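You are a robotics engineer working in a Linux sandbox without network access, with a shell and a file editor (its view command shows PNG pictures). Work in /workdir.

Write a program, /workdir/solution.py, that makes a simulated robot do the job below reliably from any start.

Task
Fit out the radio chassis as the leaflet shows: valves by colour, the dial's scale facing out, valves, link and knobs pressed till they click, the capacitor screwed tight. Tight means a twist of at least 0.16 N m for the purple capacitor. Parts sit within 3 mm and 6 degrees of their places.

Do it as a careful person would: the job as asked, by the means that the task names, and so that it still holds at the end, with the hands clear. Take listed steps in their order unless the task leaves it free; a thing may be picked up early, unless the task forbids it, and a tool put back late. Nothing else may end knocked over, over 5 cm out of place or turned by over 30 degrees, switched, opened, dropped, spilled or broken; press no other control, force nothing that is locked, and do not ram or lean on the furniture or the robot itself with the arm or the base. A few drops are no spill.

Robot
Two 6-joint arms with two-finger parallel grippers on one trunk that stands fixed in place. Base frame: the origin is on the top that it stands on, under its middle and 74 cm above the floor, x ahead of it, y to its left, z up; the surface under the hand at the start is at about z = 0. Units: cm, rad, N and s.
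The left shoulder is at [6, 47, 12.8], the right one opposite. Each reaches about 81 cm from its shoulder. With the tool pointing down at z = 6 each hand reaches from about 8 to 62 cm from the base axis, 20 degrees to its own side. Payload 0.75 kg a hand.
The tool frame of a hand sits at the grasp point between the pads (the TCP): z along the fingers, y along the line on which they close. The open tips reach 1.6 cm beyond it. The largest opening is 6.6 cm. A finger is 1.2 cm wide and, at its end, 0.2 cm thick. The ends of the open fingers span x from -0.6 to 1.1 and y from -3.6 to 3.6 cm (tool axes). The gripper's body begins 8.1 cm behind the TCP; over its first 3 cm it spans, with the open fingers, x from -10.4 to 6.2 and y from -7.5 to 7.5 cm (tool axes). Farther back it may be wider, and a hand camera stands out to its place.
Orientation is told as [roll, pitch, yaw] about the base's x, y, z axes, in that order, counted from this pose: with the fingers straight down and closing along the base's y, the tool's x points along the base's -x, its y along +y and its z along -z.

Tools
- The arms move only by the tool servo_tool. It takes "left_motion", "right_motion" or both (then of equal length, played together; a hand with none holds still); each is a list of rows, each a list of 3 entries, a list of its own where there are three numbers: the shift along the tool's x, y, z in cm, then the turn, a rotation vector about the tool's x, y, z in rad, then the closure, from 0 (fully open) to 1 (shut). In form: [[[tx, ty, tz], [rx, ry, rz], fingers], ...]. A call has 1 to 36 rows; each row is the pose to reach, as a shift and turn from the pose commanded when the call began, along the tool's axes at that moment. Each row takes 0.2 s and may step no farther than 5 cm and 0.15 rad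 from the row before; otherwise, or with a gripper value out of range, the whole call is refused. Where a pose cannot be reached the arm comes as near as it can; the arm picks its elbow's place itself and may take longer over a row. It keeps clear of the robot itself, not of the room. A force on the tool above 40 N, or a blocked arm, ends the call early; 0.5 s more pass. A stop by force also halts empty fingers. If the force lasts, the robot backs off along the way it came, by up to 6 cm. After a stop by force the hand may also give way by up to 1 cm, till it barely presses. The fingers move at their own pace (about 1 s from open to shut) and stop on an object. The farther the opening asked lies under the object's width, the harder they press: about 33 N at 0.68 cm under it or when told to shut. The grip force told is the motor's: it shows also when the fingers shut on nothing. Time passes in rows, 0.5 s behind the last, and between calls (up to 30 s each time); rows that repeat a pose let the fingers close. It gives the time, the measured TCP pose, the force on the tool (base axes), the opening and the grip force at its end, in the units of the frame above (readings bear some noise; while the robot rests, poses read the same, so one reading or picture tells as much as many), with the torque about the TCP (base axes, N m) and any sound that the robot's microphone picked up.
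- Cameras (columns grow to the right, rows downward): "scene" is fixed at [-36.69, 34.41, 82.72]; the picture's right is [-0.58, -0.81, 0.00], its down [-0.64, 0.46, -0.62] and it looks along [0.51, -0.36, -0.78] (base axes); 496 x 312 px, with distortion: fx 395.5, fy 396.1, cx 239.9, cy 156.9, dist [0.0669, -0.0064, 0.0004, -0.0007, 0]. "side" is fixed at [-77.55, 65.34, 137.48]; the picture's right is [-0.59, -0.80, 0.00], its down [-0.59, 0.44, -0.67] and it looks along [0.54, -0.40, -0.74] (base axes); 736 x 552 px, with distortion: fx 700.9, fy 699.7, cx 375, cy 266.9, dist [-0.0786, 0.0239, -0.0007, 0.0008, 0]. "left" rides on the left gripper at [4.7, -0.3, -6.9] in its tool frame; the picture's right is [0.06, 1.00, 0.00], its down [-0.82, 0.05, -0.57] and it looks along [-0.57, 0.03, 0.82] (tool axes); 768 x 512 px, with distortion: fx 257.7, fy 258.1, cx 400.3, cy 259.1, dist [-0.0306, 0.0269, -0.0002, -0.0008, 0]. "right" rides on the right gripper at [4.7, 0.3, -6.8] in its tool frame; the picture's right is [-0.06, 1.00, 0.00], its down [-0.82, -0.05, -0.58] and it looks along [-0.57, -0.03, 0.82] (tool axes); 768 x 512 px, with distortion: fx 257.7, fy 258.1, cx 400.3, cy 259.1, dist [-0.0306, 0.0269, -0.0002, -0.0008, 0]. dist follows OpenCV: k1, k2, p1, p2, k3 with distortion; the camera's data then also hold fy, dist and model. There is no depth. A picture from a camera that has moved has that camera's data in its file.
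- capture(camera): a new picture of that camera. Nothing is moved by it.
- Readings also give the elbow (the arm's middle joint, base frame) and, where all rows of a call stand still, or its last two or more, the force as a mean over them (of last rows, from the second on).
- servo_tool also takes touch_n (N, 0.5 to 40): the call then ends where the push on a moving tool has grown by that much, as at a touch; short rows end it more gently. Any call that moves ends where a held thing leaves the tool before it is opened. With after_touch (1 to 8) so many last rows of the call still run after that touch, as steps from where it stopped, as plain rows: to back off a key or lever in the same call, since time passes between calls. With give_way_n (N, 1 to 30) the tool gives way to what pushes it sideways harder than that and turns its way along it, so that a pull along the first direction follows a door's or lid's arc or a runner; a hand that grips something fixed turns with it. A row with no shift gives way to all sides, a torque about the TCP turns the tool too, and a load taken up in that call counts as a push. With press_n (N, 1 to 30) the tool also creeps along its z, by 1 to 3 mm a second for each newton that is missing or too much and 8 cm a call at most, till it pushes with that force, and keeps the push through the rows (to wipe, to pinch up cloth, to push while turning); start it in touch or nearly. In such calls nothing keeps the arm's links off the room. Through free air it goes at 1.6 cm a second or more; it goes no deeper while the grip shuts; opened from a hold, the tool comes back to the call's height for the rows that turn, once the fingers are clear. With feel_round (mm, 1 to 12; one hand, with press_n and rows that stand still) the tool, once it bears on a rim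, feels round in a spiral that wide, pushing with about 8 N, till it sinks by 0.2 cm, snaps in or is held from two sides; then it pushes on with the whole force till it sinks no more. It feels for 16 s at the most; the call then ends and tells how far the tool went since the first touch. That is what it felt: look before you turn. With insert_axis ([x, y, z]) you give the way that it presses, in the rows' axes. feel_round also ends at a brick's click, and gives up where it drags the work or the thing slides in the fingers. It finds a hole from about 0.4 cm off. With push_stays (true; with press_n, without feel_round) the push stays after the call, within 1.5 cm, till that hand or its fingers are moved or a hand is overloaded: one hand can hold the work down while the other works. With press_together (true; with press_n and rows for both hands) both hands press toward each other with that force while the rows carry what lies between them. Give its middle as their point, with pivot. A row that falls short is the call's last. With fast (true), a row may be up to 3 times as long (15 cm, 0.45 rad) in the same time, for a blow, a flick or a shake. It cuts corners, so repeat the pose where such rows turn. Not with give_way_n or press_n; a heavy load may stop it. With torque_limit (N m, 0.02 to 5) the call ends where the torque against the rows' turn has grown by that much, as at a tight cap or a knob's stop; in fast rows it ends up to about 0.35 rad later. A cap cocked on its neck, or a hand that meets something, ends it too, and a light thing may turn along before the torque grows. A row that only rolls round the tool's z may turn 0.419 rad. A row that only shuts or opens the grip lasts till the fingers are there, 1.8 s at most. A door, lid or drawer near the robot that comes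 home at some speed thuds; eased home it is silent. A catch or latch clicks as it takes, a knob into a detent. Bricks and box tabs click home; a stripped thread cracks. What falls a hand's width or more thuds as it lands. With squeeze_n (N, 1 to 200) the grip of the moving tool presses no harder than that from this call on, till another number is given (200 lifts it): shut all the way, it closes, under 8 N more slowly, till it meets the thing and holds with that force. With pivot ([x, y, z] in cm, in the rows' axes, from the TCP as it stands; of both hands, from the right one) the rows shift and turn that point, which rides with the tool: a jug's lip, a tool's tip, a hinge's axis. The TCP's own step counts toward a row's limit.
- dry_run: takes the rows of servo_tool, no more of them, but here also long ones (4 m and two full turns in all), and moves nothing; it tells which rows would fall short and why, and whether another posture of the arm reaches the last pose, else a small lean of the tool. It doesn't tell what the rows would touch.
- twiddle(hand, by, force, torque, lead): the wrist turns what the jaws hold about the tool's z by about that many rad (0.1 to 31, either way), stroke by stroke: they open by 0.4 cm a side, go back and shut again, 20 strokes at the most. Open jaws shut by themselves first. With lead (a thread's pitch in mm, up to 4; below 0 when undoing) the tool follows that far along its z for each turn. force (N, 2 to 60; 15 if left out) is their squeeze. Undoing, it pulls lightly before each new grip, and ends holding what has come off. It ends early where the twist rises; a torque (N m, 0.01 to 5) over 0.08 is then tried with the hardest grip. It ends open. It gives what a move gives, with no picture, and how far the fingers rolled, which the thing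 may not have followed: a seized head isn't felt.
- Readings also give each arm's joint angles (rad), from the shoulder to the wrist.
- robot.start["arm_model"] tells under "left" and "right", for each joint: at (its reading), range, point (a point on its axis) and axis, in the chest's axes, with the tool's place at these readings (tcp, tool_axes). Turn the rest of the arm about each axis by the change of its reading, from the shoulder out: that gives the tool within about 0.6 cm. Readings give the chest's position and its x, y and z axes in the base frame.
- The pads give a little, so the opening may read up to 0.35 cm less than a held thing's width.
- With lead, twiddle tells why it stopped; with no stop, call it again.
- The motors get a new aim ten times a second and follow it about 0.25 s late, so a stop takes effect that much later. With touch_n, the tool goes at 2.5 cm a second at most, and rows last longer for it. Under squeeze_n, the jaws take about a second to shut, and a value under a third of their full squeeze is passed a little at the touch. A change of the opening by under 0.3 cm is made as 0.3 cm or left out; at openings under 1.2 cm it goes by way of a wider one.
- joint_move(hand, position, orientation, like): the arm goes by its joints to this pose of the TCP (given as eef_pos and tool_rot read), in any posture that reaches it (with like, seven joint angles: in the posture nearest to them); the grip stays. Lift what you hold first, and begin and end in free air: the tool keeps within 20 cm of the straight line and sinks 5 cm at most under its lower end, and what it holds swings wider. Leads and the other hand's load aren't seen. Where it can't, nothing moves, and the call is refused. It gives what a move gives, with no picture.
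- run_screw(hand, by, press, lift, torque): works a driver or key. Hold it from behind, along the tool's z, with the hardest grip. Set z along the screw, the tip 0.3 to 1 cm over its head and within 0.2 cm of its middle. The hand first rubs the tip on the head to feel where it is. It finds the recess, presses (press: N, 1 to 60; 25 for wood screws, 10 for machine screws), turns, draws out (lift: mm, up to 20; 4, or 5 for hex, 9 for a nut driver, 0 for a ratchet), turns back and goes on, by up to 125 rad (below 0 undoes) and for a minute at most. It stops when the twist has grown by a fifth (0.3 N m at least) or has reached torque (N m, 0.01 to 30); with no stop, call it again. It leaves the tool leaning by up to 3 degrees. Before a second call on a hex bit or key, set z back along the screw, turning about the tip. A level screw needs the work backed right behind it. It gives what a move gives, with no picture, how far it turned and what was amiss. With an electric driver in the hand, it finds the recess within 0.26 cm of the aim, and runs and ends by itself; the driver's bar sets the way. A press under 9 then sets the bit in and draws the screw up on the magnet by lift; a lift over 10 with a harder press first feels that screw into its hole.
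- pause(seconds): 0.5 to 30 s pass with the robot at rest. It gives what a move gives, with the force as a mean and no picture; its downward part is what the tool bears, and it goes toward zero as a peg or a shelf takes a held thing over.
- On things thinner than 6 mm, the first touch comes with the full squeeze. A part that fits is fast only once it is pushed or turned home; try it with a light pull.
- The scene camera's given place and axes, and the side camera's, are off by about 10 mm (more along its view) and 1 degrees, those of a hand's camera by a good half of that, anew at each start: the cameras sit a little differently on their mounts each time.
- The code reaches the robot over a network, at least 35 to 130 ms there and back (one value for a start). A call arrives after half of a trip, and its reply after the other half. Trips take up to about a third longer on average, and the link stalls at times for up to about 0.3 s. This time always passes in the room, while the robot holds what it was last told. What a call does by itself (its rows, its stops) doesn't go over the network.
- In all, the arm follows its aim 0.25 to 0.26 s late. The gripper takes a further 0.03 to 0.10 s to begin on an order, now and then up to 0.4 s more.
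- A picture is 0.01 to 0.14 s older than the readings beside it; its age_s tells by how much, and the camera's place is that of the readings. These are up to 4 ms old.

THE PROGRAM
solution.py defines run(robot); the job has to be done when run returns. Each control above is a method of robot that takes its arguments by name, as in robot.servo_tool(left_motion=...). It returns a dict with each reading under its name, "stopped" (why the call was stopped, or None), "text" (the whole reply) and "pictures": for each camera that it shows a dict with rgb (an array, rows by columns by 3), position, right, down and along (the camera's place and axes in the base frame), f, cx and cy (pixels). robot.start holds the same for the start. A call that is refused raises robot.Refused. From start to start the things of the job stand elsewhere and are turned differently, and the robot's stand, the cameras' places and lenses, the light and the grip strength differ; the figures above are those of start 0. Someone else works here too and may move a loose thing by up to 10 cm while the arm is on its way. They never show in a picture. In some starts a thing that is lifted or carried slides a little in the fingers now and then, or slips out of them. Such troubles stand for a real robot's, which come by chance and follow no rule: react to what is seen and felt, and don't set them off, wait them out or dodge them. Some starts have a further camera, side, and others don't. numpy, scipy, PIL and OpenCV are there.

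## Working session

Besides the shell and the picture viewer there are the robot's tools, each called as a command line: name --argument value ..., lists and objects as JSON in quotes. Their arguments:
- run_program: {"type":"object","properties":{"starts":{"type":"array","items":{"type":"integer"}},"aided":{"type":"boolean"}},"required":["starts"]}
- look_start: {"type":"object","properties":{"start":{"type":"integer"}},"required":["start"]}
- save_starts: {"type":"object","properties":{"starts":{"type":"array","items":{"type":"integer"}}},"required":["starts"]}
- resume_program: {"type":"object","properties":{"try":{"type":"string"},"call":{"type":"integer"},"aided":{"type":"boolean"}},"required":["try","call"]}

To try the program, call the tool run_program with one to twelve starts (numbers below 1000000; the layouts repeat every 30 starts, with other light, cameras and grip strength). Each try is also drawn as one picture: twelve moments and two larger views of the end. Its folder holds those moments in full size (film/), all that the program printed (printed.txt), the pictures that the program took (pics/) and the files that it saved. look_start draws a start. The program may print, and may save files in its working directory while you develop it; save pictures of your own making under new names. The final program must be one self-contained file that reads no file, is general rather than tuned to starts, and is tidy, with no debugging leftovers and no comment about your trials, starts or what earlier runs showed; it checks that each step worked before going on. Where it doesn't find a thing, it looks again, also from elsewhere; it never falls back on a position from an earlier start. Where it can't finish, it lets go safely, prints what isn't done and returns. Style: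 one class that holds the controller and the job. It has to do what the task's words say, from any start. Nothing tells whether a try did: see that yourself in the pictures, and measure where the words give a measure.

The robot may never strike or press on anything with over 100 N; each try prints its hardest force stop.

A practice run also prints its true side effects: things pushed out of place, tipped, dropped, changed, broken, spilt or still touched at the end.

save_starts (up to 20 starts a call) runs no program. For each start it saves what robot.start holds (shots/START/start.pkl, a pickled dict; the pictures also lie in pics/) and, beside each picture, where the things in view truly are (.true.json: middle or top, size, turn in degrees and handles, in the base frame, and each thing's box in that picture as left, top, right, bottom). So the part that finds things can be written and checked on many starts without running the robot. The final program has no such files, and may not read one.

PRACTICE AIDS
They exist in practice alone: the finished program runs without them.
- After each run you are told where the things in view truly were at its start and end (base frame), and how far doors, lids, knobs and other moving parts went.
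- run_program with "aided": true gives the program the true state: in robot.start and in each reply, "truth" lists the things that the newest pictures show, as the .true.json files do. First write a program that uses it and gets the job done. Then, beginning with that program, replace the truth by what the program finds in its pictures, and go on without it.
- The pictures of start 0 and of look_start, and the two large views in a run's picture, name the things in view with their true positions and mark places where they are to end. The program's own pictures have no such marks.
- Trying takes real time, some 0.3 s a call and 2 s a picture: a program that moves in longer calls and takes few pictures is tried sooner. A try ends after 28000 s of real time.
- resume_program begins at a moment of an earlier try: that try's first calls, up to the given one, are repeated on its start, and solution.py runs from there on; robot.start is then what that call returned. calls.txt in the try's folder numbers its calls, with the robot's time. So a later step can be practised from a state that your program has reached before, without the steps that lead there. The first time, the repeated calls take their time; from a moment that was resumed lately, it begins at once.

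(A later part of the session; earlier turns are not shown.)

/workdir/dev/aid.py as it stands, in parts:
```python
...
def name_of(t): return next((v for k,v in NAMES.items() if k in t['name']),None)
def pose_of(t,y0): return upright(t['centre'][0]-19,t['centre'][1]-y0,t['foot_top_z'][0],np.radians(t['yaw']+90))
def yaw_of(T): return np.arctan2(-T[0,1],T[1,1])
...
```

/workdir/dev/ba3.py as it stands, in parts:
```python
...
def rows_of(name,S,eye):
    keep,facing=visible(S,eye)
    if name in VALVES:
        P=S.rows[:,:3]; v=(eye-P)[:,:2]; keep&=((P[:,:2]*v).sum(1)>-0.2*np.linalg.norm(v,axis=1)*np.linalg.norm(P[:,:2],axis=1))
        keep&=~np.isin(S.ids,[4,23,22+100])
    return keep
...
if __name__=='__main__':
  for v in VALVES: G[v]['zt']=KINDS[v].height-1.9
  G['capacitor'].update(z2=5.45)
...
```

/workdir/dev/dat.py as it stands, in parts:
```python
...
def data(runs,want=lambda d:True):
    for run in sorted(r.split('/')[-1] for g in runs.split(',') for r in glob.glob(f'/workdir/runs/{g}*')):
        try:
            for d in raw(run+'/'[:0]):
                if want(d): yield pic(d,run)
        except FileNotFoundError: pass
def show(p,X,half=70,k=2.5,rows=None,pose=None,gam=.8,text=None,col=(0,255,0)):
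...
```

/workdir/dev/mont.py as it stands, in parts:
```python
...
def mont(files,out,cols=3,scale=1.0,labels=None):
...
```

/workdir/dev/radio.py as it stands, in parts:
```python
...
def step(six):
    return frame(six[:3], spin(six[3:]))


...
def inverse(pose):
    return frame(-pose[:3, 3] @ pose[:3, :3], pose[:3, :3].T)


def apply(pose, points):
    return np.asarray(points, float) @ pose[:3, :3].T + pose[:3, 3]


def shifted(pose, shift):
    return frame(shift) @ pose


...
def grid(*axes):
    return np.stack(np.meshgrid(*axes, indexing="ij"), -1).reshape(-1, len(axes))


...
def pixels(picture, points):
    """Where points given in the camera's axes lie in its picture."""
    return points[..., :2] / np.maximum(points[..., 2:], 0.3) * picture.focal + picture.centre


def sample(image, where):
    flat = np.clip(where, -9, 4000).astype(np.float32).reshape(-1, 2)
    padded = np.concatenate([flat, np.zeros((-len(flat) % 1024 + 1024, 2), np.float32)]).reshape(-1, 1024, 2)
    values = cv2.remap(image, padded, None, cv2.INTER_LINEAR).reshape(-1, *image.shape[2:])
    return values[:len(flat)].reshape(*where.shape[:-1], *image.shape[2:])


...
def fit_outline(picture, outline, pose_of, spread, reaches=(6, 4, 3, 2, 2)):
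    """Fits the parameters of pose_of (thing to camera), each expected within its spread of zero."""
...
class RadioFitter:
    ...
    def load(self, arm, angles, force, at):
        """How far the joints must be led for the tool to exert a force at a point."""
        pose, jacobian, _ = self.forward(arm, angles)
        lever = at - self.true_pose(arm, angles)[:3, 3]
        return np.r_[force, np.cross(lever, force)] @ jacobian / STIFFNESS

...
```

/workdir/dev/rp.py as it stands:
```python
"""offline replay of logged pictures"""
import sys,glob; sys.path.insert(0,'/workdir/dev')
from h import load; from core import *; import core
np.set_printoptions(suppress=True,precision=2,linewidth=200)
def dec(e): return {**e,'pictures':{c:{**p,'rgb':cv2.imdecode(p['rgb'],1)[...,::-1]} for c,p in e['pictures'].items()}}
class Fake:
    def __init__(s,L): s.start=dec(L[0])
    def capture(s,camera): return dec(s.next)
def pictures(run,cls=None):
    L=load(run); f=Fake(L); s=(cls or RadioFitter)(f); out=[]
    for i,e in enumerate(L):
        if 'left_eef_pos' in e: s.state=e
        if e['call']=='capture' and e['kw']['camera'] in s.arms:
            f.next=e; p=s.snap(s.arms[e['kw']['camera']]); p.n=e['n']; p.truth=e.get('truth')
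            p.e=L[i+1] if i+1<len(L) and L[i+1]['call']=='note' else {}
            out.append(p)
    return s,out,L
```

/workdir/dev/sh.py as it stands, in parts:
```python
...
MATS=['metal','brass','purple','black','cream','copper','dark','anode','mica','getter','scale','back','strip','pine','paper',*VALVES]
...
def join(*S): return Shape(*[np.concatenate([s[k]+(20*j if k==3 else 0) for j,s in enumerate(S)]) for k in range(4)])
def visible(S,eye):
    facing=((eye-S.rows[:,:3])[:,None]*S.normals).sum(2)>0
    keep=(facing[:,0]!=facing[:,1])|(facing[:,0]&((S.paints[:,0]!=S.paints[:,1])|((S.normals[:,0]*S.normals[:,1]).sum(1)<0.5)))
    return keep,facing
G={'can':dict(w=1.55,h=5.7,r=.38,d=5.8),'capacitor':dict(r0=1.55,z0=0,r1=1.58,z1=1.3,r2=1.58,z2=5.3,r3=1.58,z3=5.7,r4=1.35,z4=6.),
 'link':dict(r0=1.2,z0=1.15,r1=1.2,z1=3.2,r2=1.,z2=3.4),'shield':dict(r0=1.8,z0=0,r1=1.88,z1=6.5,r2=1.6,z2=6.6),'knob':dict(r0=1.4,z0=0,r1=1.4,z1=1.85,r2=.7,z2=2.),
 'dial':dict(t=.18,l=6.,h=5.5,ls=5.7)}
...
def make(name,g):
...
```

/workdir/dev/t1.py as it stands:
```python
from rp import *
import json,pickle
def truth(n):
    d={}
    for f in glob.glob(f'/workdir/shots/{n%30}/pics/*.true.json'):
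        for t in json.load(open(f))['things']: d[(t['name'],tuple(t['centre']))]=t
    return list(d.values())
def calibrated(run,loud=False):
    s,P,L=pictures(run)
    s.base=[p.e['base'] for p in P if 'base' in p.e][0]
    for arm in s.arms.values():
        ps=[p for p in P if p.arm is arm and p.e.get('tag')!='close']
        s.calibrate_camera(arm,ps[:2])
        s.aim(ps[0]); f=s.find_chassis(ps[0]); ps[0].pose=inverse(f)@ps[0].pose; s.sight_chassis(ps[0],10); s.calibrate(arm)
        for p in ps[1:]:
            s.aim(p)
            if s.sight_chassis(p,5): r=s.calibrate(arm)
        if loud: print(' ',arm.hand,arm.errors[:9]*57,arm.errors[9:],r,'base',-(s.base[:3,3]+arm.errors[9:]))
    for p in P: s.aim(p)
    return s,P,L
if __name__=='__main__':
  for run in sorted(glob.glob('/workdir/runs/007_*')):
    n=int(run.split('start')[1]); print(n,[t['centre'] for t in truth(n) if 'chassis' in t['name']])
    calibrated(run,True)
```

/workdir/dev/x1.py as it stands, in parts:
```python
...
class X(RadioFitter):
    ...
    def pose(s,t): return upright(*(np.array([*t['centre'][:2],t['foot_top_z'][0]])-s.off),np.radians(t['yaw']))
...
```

```bash
cd /workdir/dev; cat > col.py <<'E'
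from ba3 import *
import collections
B=pickle.load(open('ba3.pkl','rb')); G={k:v[0] for k,v in B.items()}; PO={(k,r,n):T for k,v in B.items() for r,n,T in v[1]}
SH={k:make(k,G[k]) for k in G}
C=collections.defaultdict(list)
def gather(p,name,T,tag,probe):
    S=SH[name]; f=inverse(p.pose)@T; eye=inverse(f)[:3,3]; keep=rows_of(name,S,eye); facing=visible(S,eye)[1][keep]; R=S.rows[keep]
    at=pixels(p,apply(f,R[:,:3])); al=pixels(p,apply(f,R[:,:3]+.01*R[:,3:6]))-at; al/=np.linalg.norm(al,axis=1,keepdims=True); ac=np.c_[al[:,1],-al[:,0]]
    L,Rr=[np.log(sample(p.rgb,at+k*probe*ac)+8) for k in(1,-1)]; ok=(sample(p.clear,at+probe*ac)>0)&(sample(p.clear,at-probe*ac)>0)
    loc=collections.defaultdict(list)
    for i in np.flatnonzero(ok):
        nm=[(MATS[S.paints[keep][i,j]]+('^' if S.normals[keep][i,j,2]>.9 else '/' if S.normals[keep][i,j,2]>.3 else '')) if facing[i,j] else 'zz' for j in(0,1)]
        s=L[i]-Rr[i]
        if nm[0]>nm[1]: nm=nm[::-1]; s=-s
        if nm[1]=='zz' and tag not in('far','near'): continue
        loc[name if name not in VALVES or nm[0] in VALVES else 'valve',*nm,tag].append(s)
    for k,v in loc.items():
        if len(v)>2: C[k].append(np.median(v,0))
for p in data('014,015',lambda d:d['tag']!='slot'):
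    if p.tag=='survey':
        for t in p.truth:
            name=name_of(t)
            if not name or t['tilt']>3 or t['foot_top_z'][0]>3: continue
            T=pose_of(t,p.y0); S=SH[name]
            fit=fit_outline(p,lambda eye:S.rows[rows_of(name,S,eye)],lambda v:inverse(p.pose)@T@step(np.r_[v[:3],0,0,v[3]]),[.3,.3,.1,.03],(5,3,2,2))
            if fit.hits>20: gather(p,name,T@step(np.r_[fit.values[:3],0,0,fit.values[3]]),'far',2)
    elif (p.name,p.run,p.n) in PO:
        T=PO[p.name,p.run,p.n]; gather(p,p.name,T,'near' if p.tag in('close','low') and T[2,3]<3 else 'hand',2.5)
for k in sorted(C):
    v=np.array(C[k]); 
    if len(v)<8: continue
    m=np.median(v,0); l=v.mean(1); ch=v-l[:,None]
    print(' '.join(k).replace('zz','GROUND').ljust(36),len(v),m,'luma',np.percentile(l,[10,90]),'chroma sd',np.linalg.norm(ch-np.median(ch,0),axis=1).mean().round(2))
E
time python col.py
```

```text
blue blue GROUND far                 36 [-0.77 -0.46  0.11] luma [-0.55 -0.13] chroma sd 0.11
blue blue GROUND near                20 [-0.52 -0.21  0.19] luma [-0.37 -0.07] chroma sd 0.15
can brass^ metal^ far                69 [-0.24 -0.44 -1.02] luma [-1.02 -0.44] chroma sd 0.11
can brass^ metal^ hand               86 [-0.45 -0.74 -1.52] luma [-1.09 -0.14] chroma sd 0.22
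can brass^ metal^ near               24 [-0.49 -0.76 -1.64] luma [-1.12 -0.66] chroma sd 0.15
can metal metal far                  56 [0.17 0.2  0.24] luma [-0.44  0.7 ] chroma sd 0.12
can metal metal^ far                 71 [-0.84 -1.02 -1.17] luma [-1.26 -0.67] chroma sd 0.08
can metal metal^ hand                86 [-0.63 -0.76 -0.86] luma [-1.14 -0.01] chroma sd 0.09
can metal metal^ near                24 [-0.92 -1.11 -1.36] luma [-1.42 -0.88] chroma sd 0.08
can metal GROUND far                 71 [0.19 0.33 0.47] luma [0.08 0.76] chroma sd 0.09
can metal GROUND near                24 [0.19 0.27 0.34] luma [0.08 0.49] chroma sd 0.09
can metal^ GROUND far                70 [0.86 1.1  1.34] luma [0.01 1.33] chroma sd 0.1
can metal^ GROUND near               24 [0.88 1.16 1.4 ] luma [0.74 1.42] chroma sd 0.1
capacitor metal purple far           41 [ 0.03  0.01 -0.56] luma [-0.49  0.11] chroma sd 0.1
capacitor metal purple hand          62 [ 0.43  0.58 -0.  ] luma [-0.08  0.78] chroma sd 0.08
capacitor metal purple near          24 [-0.01  0.04 -0.31] luma [-0.25  0.02] chroma sd 0.16
capacitor metal GROUND far           41 [-0.11  0.01  0.48] luma [-0.1   0.35] chroma sd 0.12
capacitor metal GROUND near          24 [0.11 0.16 0.61] luma [0.16 0.46] chroma sd 0.12
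capacitor metal/ metal^ far          39 [-0.13 -0.13 -0.1 ] luma [-0.58  0.17] chroma sd 0.06
capacitor metal/ metal^ hand         62 [0.2  0.19 0.16] luma [-0.14  0.56] chroma sd 0.04
capacitor metal/ metal^ near         24 [-0.   -0.01  0.  ] luma [-0.19  0.2 ] chroma sd 0.03
capacitor metal/ GROUND far          39 [0.73 1.   1.24] luma [0.72 1.16] chroma sd 0.06
capacitor metal/ GROUND near         24 [0.5  0.7  0.96] luma [0.32 0.99] chroma sd 0.1
capacitor metal^ GROUND far          30 [0.69 1.01 1.31] luma [0.57 1.17] chroma sd 0.07
capacitor metal^ GROUND near         21 [0.57 0.89 1.13] luma [0.3  1.26] chroma sd 0.1
capacitor purple GROUND far          41 [0.14 0.27 0.92] luma [0.19 0.77] chroma sd 0.11
capacitor purple GROUND near         24 [0.17 0.31 0.82] luma [0.13 0.63] chroma sd 0.14
dial back strip^ far                 27 [-0.95 -1.09 -1.4 ] luma [-1.48 -0.56] chroma sd 0.29
dial back GROUND far                 27 [-0.4  -0.44 -0.44] luma [-0.55 -0.25] chroma sd 0.07
dial scale strip far                 8 [0.32 0.37 0.41] luma [0.24 0.65] chroma sd 0.05
dial scale strip^ far                54 [0.21 0.92 0.8 ] luma [-0.09  0.86] chroma sd 0.23
dial scale strip^ hand               15 [0.15 0.8  0.53] luma [-0.03  1.13] chroma sd 0.24
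dial scale strip^ near               10 [0.13 0.88 0.56] luma [-0.02  0.73] chroma sd 0.13
dial scale GROUND far                54 [-0.1  -0.1  -0.12] luma [-0.14  0.16] chroma sd 0.02
dial scale GROUND near               10 [-0.02 -0.14 -0.15] luma [-0.37  0.33] chroma sd 0.17
dial strip GROUND far                11 [-0.4  -0.46 -0.51] luma [-0.85  0.29] chroma sd 0.08
dial strip^ GROUND far               81 [ 0.44 -0.1  -0.02] luma [-0.39  0.97] chroma sd 0.13
dial strip^ GROUND near              20 [0.48 0.13 0.38] luma [-0.07  0.72] chroma sd 0.18
green green GROUND far               30 [-0.6  -0.28 -0.4 ] luma [-0.62 -0.27] chroma sd 0.11
green green GROUND near              20 [-0.31 -0.08 -0.07] luma [-0.29 -0.04] chroma sd 0.12
knob brass^ cream^ far               185 [-0.56 -0.83 -1.48] luma [-1.58 -0.3 ] chroma sd 0.14
knob brass^ cream^ hand              64 [-0.65 -0.91 -1.57] luma [-1.79 -0.14] chroma sd 0.24
knob brass^ cream^ near              46 [-0.66 -0.87 -1.52] luma [-2.05 -0.02] chroma sd 0.28
knob cream cream^ far                178 [-0.72 -0.83 -1.  ] luma [-1.38 -0.5 ] chroma sd 0.07
knob cream cream^ hand               62 [-0.13 -0.14 -0.17] luma [-0.49  0.  ] chroma sd 0.04
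knob cream cream^ near               45 [-0.41 -0.46 -0.53] luma [-1.22 -0.07] chroma sd 0.07
knob cream GROUND far                178 [0.93 1.14 1.29] luma [0.77 1.38] chroma sd 0.08
knob cream GROUND near               46 [0.91 1.13 1.2 ] luma [-0.06  1.41] chroma sd 0.11
knob cream^ GROUND far               184 [0.97 1.18 1.34] luma [0.96 1.49] chroma sd 0.07
knob cream^ GROUND near              46 [0.74 0.94 1.05] luma [-0.02  1.82] chroma sd 0.12
link black GROUND far                33 [-1.03 -1.02 -1.02] luma [-1.37 -0.79] chroma sd 0.06
link black GROUND near               20 [-0.85 -0.79 -0.7 ] luma [-0.97 -0.49] chroma sd 0.07
link black/ GROUND far               33 [-1.34 -1.28 -1.16] luma [-1.47 -0.95] chroma sd 0.05
link black/ GROUND near              20 [-1.48 -1.4  -1.19] luma [-1.56 -0.99] chroma sd 0.05
link black^ GROUND near              10 [-1.47 -1.34 -1.07] luma [-1.56 -0.84] chroma sd 0.05
red red GROUND far                   31 [-0.07 -0.52 -0.48] luma [-0.64 -0.15] chroma sd 0.19
red red GROUND near                  20 [ 0.04 -0.33 -0.28] luma [-0.3  -0.07] chroma sd 0.17
shield copper copper^ far            23 [-0.73 -0.9  -1.18] luma [-1.65 -0.07] chroma sd 0.23
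shield copper copper^ hand           35 [0.05 0.07 0.07] luma [-0.16  0.41] chroma sd 0.12
shield copper copper^ near           20 [-0.06 -0.05 -0.  ] luma [-0.76  0.15] chroma sd 0.12
shield copper GROUND far             23 [ 0.15 -0.13 -0.28] luma [-0.52  0.19] chroma sd 0.12
shield copper GROUND near            20 [ 0.01 -0.18 -0.28] luma [-0.41  0.03] chroma sd 0.12
shield copper^ dark^ far             25 [1.64 1.9  1.79] luma [1.33 2.16] chroma sd 0.19
shield copper^ dark^ hand            35 [0.64 0.47 0.33] luma [0.06 1.19] chroma sd 0.23
shield copper^ dark^ near            20 [0.5  0.34 0.23] luma [0.   1.77] chroma sd 0.21
shield copper^ GROUND far            24 [0.25 0.24 0.18] luma [-0.08  0.41] chroma sd 0.11
shield copper^ GROUND near           20 [-0.34 -0.27 -0.16] luma [-1.1   0.28] chroma sd 0.16
valve anode mica^ far                155 [-0.39 -0.42 -0.41] luma [-0.81  0.19] chroma sd 0.14
valve anode mica^ hand               179 [-0.09 -0.07 -0.07] luma [-0.39  0.48] chroma sd 0.08
valve anode mica^ near               93 [-0.1  -0.07 -0.07] luma [-0.67  0.51] chroma sd 0.1
valve anode GROUND far               154 [-0.32 -0.32 -0.28] luma [-0.49  0.13] chroma sd 0.06
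valve anode GROUND near              93 [-0.14 -0.11 -0.1 ] luma [-0.45  0.31] chroma sd 0.05
valve mica^ GROUND far               155 [0.22 0.33 0.43] luma [-0.01  0.55] chroma sd 0.13
valve mica^ GROUND near              92 [0.02 0.06 0.08] luma [-0.06  0.43] chroma sd 0.1
white white GROUND far               30 [0.15 0.25 0.43] luma [0.04 0.38] chroma sd 0.04
white white GROUND near              8 [0.13 0.17 0.29] luma [-0.05  0.56] chroma sd 0.09
yellow yellow GROUND far             27 [ 0.09  0.08 -0.29] luma [-0.15  0.12] chroma sd 0.11
yellow yellow GROUND near            20 [ 0.09  0.12 -0.1 ] luma [-0.06  0.13] chroma sd 0.08
real	0m23.441s
user	0m26.999s
sys	0m0.964s
```

```bash
cd /workdir/dev; cat > a4.py <<'E'
from ba3 import *
B=pickle.load(open('ba3.pkl','rb')); G={k:v[0] for k,v in B.items()}; PO={(k,r,n):T for k,v in B.items() for r,n,T in v[1]}
o=[]
for run,k,tag in (('015_start16','green','held'),('015_start16','white','held'),('015_start4','yellow','low'),('015_start8','blue','held'),('015_start8','dial','close'),('015_start23','dial','close'),('015_start23','dial','home'),('015_start3','dial','over')):
    p=next(data(run,lambda d:d.get('name')==k and d['tag']==tag)); T=PO[k,p.run,p.n]; S=make(k,G[k]); keep=rows_of(k,S,(inverse(T)@p.pose)[:3,3]); h=135 if k!='dial' else 220
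    o.append(show(p,apply(T,(0,0,4.5)),half=h,k=230/h,rows=S.rows[keep],pose=T,text=f'{k} {tag}',gam=.7))
mont(o,'../v/a.png',4)
E
python a4.py
```

```text
(no output)
```

View /workdir/v/a.png

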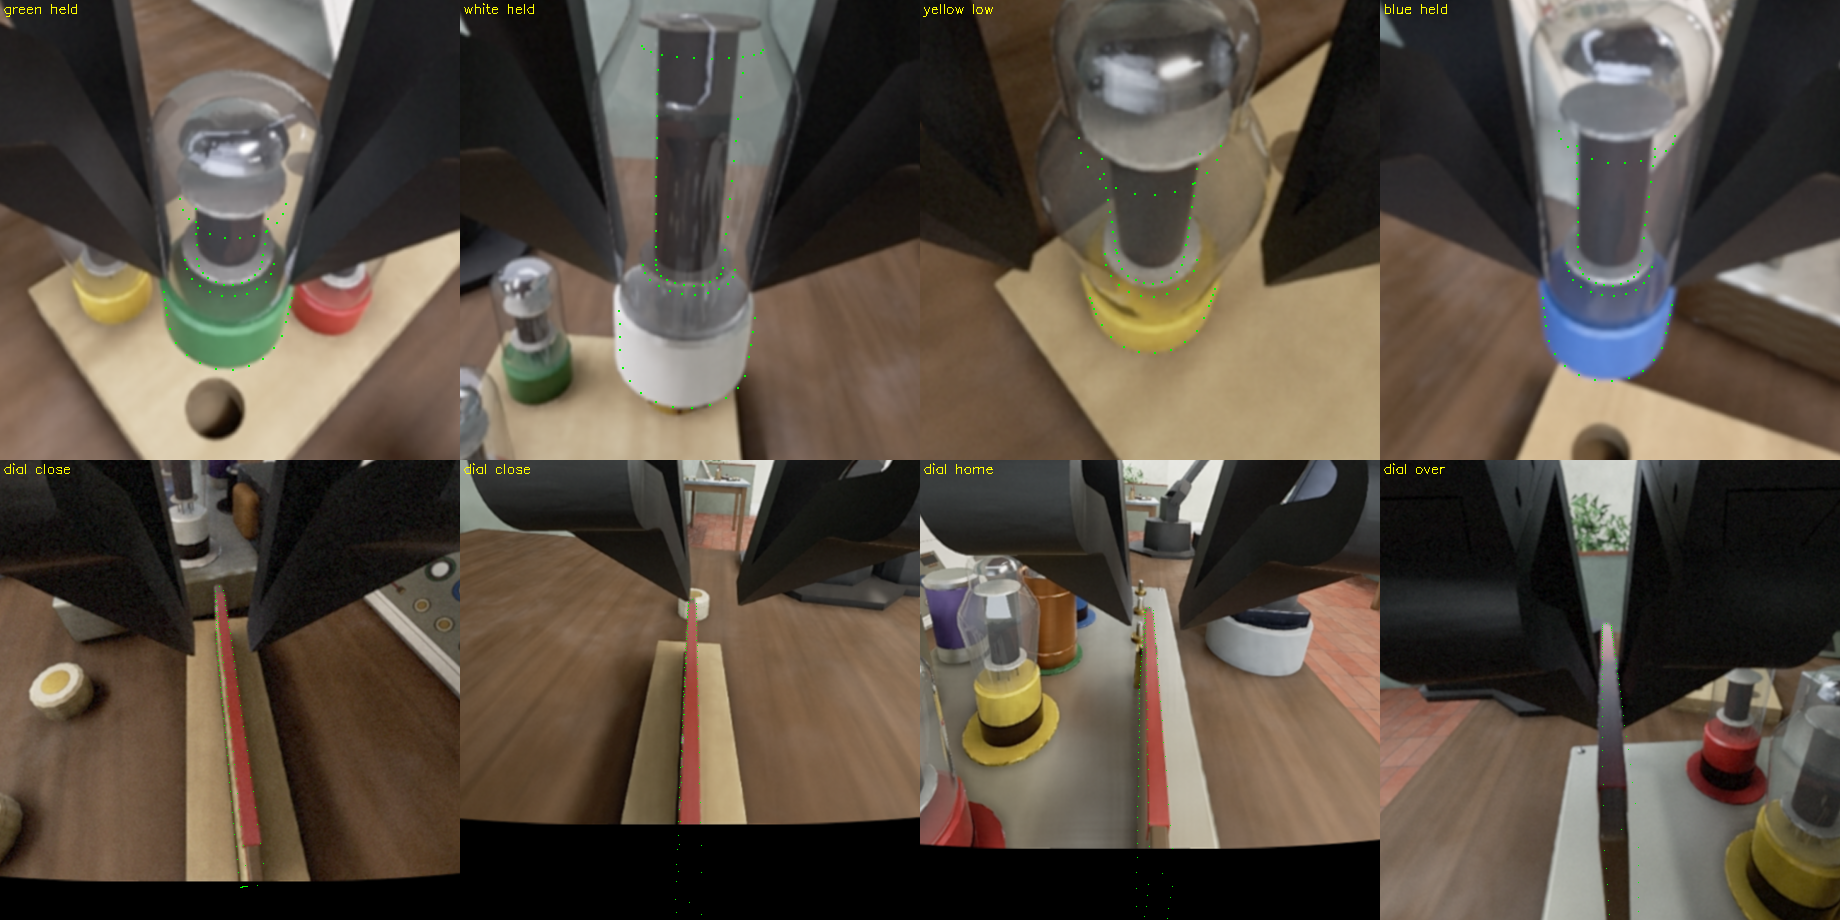

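```bash
cd /workdir/dev; sed -i "s/G\[v\]\['zt'\]=KINDS\[v\].height-1.9/G[v].update(zt=KINDS[v].height-1.42,zm=4.15)/" ba3.py; python ba3.py red,yellow,green,blue,white; cat > col2.py <<'E'
from sh import *
import collections
C=collections.defaultdict(list)
for p in data('014,015',lambda d:d['tag'] in('survey','close')):
    pts=grid(np.arange(-18,20,1.),np.arange(-50,50,1.),[0]); pts=pts[(abs(pts[:,1])>20)&(np.linalg.norm(pts[:,:2]-p.pose[:2,3],axis=1)<22)]
    X=apply(inverse(p.pose),pts); u=pixels(p,X); ok=(sample(p.clear,u)>0)&(X[:,2]>1); c=np.log(sample(p.rgb,u[ok])+8)
    c=c[(c[:,0]-c[:,2]>.2)&(c[:,0]-c[:,2]<.8)]
    if len(c)<30: continue
    g=np.median(c,0); C['TABLE',p.tag].append(g)
    for t in p.truth:
        name=name_of(t)
        if 'leaflet' in t['name']: name='leaflet'
        if not name or t['tilt']>3 or t['foot_top_z'][0]>3: continue
        T=pose_of(t,p.y0); eye=(inverse(T)@p.pose)[:3,3]; f=eye[:2]/np.linalg.norm(eye[:2]); n=np.array([-f[1],f[0]])
        if name=='leaflet': L=[('paper',(-9.2,y,.9),1) for y in(-20,20)]
        else:
          h=KINDS[name].height; steep=eye[2]-h>2.2*np.linalg.norm(eye[:2]); side=not steep
          L={'can':[('metal^',(.9,.9,5.8),1),('brass^',(0,0,5.9),1),('metal',(*(1.5*f/abs(f).max()),3),side)],'capacitor':[('metal^c',(0,0,6),1),('purple',(*1.6*f,4.3),side)],
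           'link':[('black^',(0,0,3.4),1),('black',(*1.24*f,2.2),side),('pine^',(*2.3*n,1.1),1)],'knob':[('cream^',(*1.1*n,2),1),('brass^k',(0,0,2),1),('cream',(*1.45*f,1),side)],
           'shield':[('copper',(*1.85*f,3),side),('dark',(0,0,6.6),1),('copper^',(*1.75*n,6.6),1)],
           'dial':[('scale',(-.2,2,3.2),eye[0]<-5),('back',(.2,2,3.2),eye[0]>5),('strip^',(0,0,5.5),1),('pine^d',(np.sign(eye[0])*1.3,0,1.4),1),('pine',(np.sign(eye[0])*2.2,0,.4),abs(eye[0])>8)]}.get(name) or [(name,(*1.5*f,2),side),('anode',(*.7*f,4.3+.3*(h-7)),side),('getter',(0,0,h-.6),1),('mica',(*.85*f,h-1.4),side)]
        for k,x,ok in L:
            u=pixels(p,apply(inverse(p.pose)@T,[x]))
            if ok and sample(p.clear,u)[0]: C[k,p.tag].append(np.log(sample(p.rgb,u)[0]+8)-g)
for k in sorted(C):
    v=np.array(C[k])
    if len(v)<8: continue
    m=np.median(v,0); l=v.mean(1); ch=v-l[:,None]
    print(' '.join(k).ljust(20),len(v),m,'luma',np.percentile(l,[10,90]),'chroma sd',np.linalg.norm(ch-np.median(ch,0),axis=1).mean().round(2))
E
python col2.py
```

```text
red 56 {'r0': 1.49, 'z0': 1.18, 'r1': 1.49, 'z1': 3.05, 'rm': 0.99, 'zm': 4.11, 'ra': 0.65, 'zt': 6.54, 'rt': 0.97} share 0.69
    ids {2: (9, 0.76), 3: (7, 0.74), 22: (11, 0.75), 24: (12, 0.78), 25: (12, 0.45), 42: (10, 0.67)}
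yellow 57 {'r0': 1.47, 'z0': 1.15, 'r1': 1.47, 'z1': 3.05, 'rm': 1.0, 'zm': 4.22, 'ra': 0.69, 'zt': 7.78, 'rt': 0.98} share 0.52
    ids {2: (9, 0.62), 3: (7, 0.48), 22: (11, 0.53), 24: (12, 0.51), 25: (16, 0.44), 42: (10, 0.56)}
green 57 {'r0': 1.49, 'z0': 1.23, 'r1': 1.5, 'z1': 3.05, 'rm': 1.0, 'zm': 4.09, 'ra': 0.65, 'zt': 5.9, 'rt': 0.96} share 0.7
    ids {2: (9, 0.75), 3: (7, 0.71), 22: (11, 0.67), 24: (12, 0.81), 25: (8, 0.46), 42: (11, 0.73)}
blue 60 {'r0': 1.49, 'z0': 1.23, 'r1': 1.48, 'z1': 3.05, 'rm': 0.99, 'zm': 4.08, 'ra': 0.64, 'zt': 7.31, 'rt': 0.97} share 0.73
    ids {2: (9, 0.79), 3: (7, 0.71), 22: (12, 0.66), 24: (12, 0.87), 25: (16, 0.68), 42: (11, 0.7)}
white 58 {'r0': 1.51, 'z0': 1.19, 'r1': 1.46, 'z1': 3.05, 'rm': 0.96, 'zm': 4.05, 'ra': 0.68, 'zt': 8.47, 'rt': 0.98} share 0.45
    ids {2: (4, 0.68), 3: (2, 0.56), 22: (5, 0.54), 24: (7, 0.58), 25: (15, 0.52), 42: (5, 0.58)}
TABLE close          171 [4.51 4.22 3.91] luma [3.95 4.46] chroma sd 0.05
TABLE survey         159 [4.52 4.21 3.91] luma [4.05 4.47] chroma sd 0.05
anode close          106 [-0.58 -0.47 -0.3 ] luma [-0.77  0.49] chroma sd 0.09
anode survey         108 [-0.59 -0.45 -0.27] luma [-0.64 -0.09] chroma sd 0.06
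back close           13 [-1.17 -1.21 -1.15] luma [-1.46 -0.56] chroma sd 0.08
back survey          14 [-1.13 -1.19 -1.33] luma [-1.28 -0.92] chroma sd 0.06
black close          26 [-1.07 -1.04 -1.02] luma [-1.39  0.21] chroma sd 0.17
black survey         17 [-1.34 -1.22 -1.18] luma [-1.36 -0.97] chroma sd 0.07
black^ close         24 [-0.84 -0.7  -0.4 ] luma [-1.1   0.58] chroma sd 0.13
black^ survey        32 [-1.14 -0.89 -0.68] luma [-1.17 -0.55] chroma sd 0.04
blue close           34 [-0.65 -0.2   0.53] luma [-0.9   0.24] chroma sd 0.21
blue survey          26 [-0.87 -0.27  0.44] luma [-0.64  0.07] chroma sd 0.13
brass^ close         31 [ 0.18  0.1  -0.56] luma [-0.4   0.36] chroma sd 0.15
brass^ survey        69 [ 0.22  0.3  -0.14] luma [-0.13  0.43] chroma sd 0.19
brass^k close        110 [0.28 0.29 0.01] luma [-0.75  1.2 ] chroma sd 0.34
brass^k survey       184 [ 0.24  0.21 -0.36] luma [-0.78  0.7 ] chroma sd 0.16
copper close         20 [-0.56 -1.35 -1.77] luma [-1.4  -0.87] chroma sd 0.11
copper^ close        20 [ 0.38  0.22 -0.07] luma [-0.72  0.87] chroma sd 0.27
copper^ survey       22 [ 0.28  0.12 -0.11] luma [-0.85  0.8 ] chroma sd 0.13
cream close          93 [-0.04  0.06  0.07] luma [-0.74  0.68] chroma sd 0.17
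cream survey         52 [-0.15 -0.02 -0.08] luma [-0.55  0.44] chroma sd 0.1
cream^ close         109 [0.77 1.   1.17] luma [0.07 1.29] chroma sd 0.07
cream^ survey        177 [0.86 1.1  1.27] luma [0.86 1.22] chroma sd 0.04
dark close           23 [-2.   -2.08 -1.92] luma [-2.28 -0.75] chroma sd 0.16
dark survey          24 [-2.1  -2.04 -1.89] luma [-2.25 -1.62] chroma sd 0.18
getter close         125 [-0.62 -0.43 -0.18] luma [-0.7   0.71] chroma sd 0.06
getter survey        144 [-0.34 -0.13  0.09] luma [-0.5   0.46] chroma sd 0.05
green close          25 [-0.28  0.2   0.06] luma [-1.22  0.37] chroma sd 0.28
green survey         21 [-0.73 -0.   -0.36] luma [-0.55 -0.19] chroma sd 0.16
metal close          16 [-0.23 -0.19 -0.16] luma [-0.77  0.11] chroma sd 0.1
metal survey         55 [-0.41 -0.37 -0.33] luma [-0.7  -0.16] chroma sd 0.07
metal^ close         32 [0.7  0.97 1.24] luma [0.76 1.13] chroma sd 0.05
metal^ survey        67 [0.5  0.8  1.03] luma [0.52 0.99] chroma sd 0.04
metal^c close        21 [0.45 0.77 1.01] luma [0.63 0.9 ] chroma sd 0.04
metal^c survey       37 [0.41 0.7  0.92] luma [0.47 0.95] chroma sd 0.04
mica close           88 [0.27 0.53 0.76] luma [-0.25  0.82] chroma sd 0.07
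mica survey          101 [0.33 0.58 0.8 ] luma [0.32 0.78] chroma sd 0.04
pine close           21 [-0.01  0.17  0.14] luma [-0.95  0.61] chroma sd 0.16
pine survey          37 [0.21 0.31 0.27] luma [-0.73  0.41] chroma sd 0.06
pine^ close          23 [0.47 0.59 0.56] luma [0.32 0.84] chroma sd 0.11
pine^ survey         36 [0.45 0.56 0.48] luma [0.3  0.66] chroma sd 0.03
pine^d close         47 [0.41 0.49 0.36] luma [-0.59  0.75] chroma sd 0.09
pine^d survey        80 [0.5  0.61 0.54] luma [-0.49  0.69] chroma sd 0.07
purple close         14 [-0.19 -0.11  0.82] luma [-0.25  0.39] chroma sd 0.05
purple survey        32 [-0.27 -0.18  0.67] luma [-0.16  0.27] chroma sd 0.04
red close            39 [ 0.05 -0.79 -0.94] luma [-0.97  0.44] chroma sd 0.3
red survey           17 [ 0.19 -0.74 -0.8 ] luma [-0.64 -0.33] chroma sd 0.13
scale close          16 [0.84 1.03 0.99] luma [0.73 1.12] chroma sd 0.04
scale survey         38 [0.7  0.89 0.82] luma [0.64 0.88] chroma sd 0.02
strip^ close         34 [ 0.43 -0.2   0.  ] luma [-0.15  0.65] chroma sd 0.2
strip^ survey        79 [ 0.37 -0.33 -0.26] luma [-0.29  0.44] chroma sd 0.13
white close          22 [0.1  0.25 0.4 ] luma [0.06 0.56] chroma sd 0.08
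white survey         23 [0.23 0.46 0.65] luma [0.19 0.71] chroma sd 0.05
yellow close         39 [ 0.26  0.28 -0.49] luma [-0.54  0.33] chroma sd 0.29
yellow survey        22 [ 0.25  0.27 -0.59] luma [-0.21  0.1 ] chroma sd 0.15
```

```bash
cd /workdir/dev; cat > a5.py <<'E'
from ba3 import *
import collections
G['can'].update(w=1.52,h=5.79,r=.41,d=5.93); G['knob'].update({'r0': 1.46, 'z0': 0.02, 'r1': 1.46, 'z1': 1.84, 'r2': 0.79, 'z2': 2.07}); G['link'].update({'r0': 1.24, 'z0': 1.18, 'r1': 1.24, 'z1': 3.22, 'r2': 1.04, 'z2': 3.42})
SH={k:make(k,G[k]) for k in G}; R=collections.defaultdict(list)
for p in data('014,015',lambda d:d['tag']=='survey' and d['n']<45):
    for t in p.truth:
            name=name_of(t)
            if name not in('can','knob','link','shield') or t['tilt']>3 or t['foot_top_z'][0]>3: continue
            T=pose_of(t,p.y0); S=SH[name]
            fit=fit_outline(p,lambda eye:S.rows[rows_of(name,S,eye)],lambda v:inverse(p.pose)@shifted(T,(*v,0)),[.6,.6],(7,5,3,2,2))
            if fit.hits>15 and fit.share>.55: R[p.run,p.hand].append(fit.values)
for k,v in R.items(): v=np.array(v); print(k,len(v),v.mean(0),v.std(0),abs(v).max(0))
import t1
for n in range(30):
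    T=t1.truth(n); print(n,[ (t['yaw']+90+180)%360-180 for t in T if 'dial plate' in t['name']],end='; ')
print({t['name'] for t in T})
E
python a5.py
```

```text
('014_start2', 'right') 12 [-0.08 -0.01] [0.05 0.15] [0.16 0.25]
('014_start2', 'left') 5 [-0.02 -0.02] [0.07 0.06] [0.13 0.11]
('014_start3', 'right') 11 [-0.02 -0.03] [0.08 0.08] [0.14 0.15]
('014_start3', 'left') 5 [-0.1 -0. ] [0.05 0.11] [0.17 0.15]
('015_start10', 'right') 10 [-0.03 -0.07] [0.13 0.18] [0.24 0.37]
('015_start10', 'left') 5 [-0.15 -0.04] [0.13 0.12] [0.3  0.22]
('015_start13', 'right') 13 [-0.04 -0.05] [0.14 0.1 ] [0.3  0.22]
('015_start13', 'left') 6 [-0.07  0.02] [0.13 0.28] [0.19 0.39]
('015_start16', 'right') 12 [-0.   -0.01] [0.06 0.12] [0.1  0.24]
('015_start16', 'left') 5 [-0.11  0.09] [0.04 0.14] [0.16 0.31]
('015_start19', 'right') 12 [-0.03 -0.05] [0.08 0.06] [0.16 0.15]
('015_start19', 'left') 4 [-0.14 -0.03] [0.04 0.18] [0.19 0.25]
('015_start23', 'right') 12 [-0.2  -0.04] [0.1  0.26] [0.34 0.52]
('015_start23', 'left') 5 [-0.06  0.04] [0.05 0.1 ] [0.13 0.17]
('015_start27', 'right') 10 [-0.   -0.09] [0.08 0.05] [0.15 0.15]
('015_start27', 'left') 4 [-0.12  0.03] [0.03 0.08] [0.15 0.14]
('015_start3', 'right') 11 [-0.03 -0.07] [0.09 0.14] [0.18 0.29]
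('015_start3', 'left') 4 [-0.12 -0.01] [0.08 0.14] [0.27 0.24]
('015_start4', 'right') 11 [-0.1  -0.03] [0.07 0.09] [0.2  0.18]
('015_start4', 'left') 4 [0.06 0.03] [0.07 0.14] [0.17 0.24]
('015_start7', 'right') 10 [-0.07 -0.01] [0.11 0.16] [0.2 0.3]
('015_start7', 'left') 5 [0.08 0.03] [0.05 0.03] [0.16 0.08]
('015_start8', 'right') 12 [-0.04 -0.03] [0.05 0.07] [0.15 0.19]
('015_start8', 'left') 4 [-0.05  0.02] [0.1  0.11] [0.17 0.17]
0 [-11.0]; 1 [-9.0]; 2 [0.0]; 3 [-13.0]; 4 [-4.0]; 5 [2.0]; 6 [6.0]; 7 [-9.0]; 8 [-11.0]; 9 [-19.0]; 10 [7.0]; 11 [-15.0]; 12 [4.0]; 13 [10.0]; 14 [8.0]; 15 [-18.0]; 16 [10.0]; 17 [-12.0]; 18 [6.0]; 19 [-19.0]; 20 [21.0]; 21 [24.0]; 22 [-6.0]; 23 [6.0]; 24 [28.0]; 25 [15.0]; 26 [27.0]; 27 [34.0]; 28 [11.0]; 29 [-15.0]; {'blue radio valve', 'white radio valve', 'copper valve shield', 'red radio valve', 'green radio valve', 'voltage link', 'purple capacitor', 'yellow radio valve', 'radio knob', 'radio loudspeaker', 'tuning dial plate', 'square coil can', 'valve block'}
```

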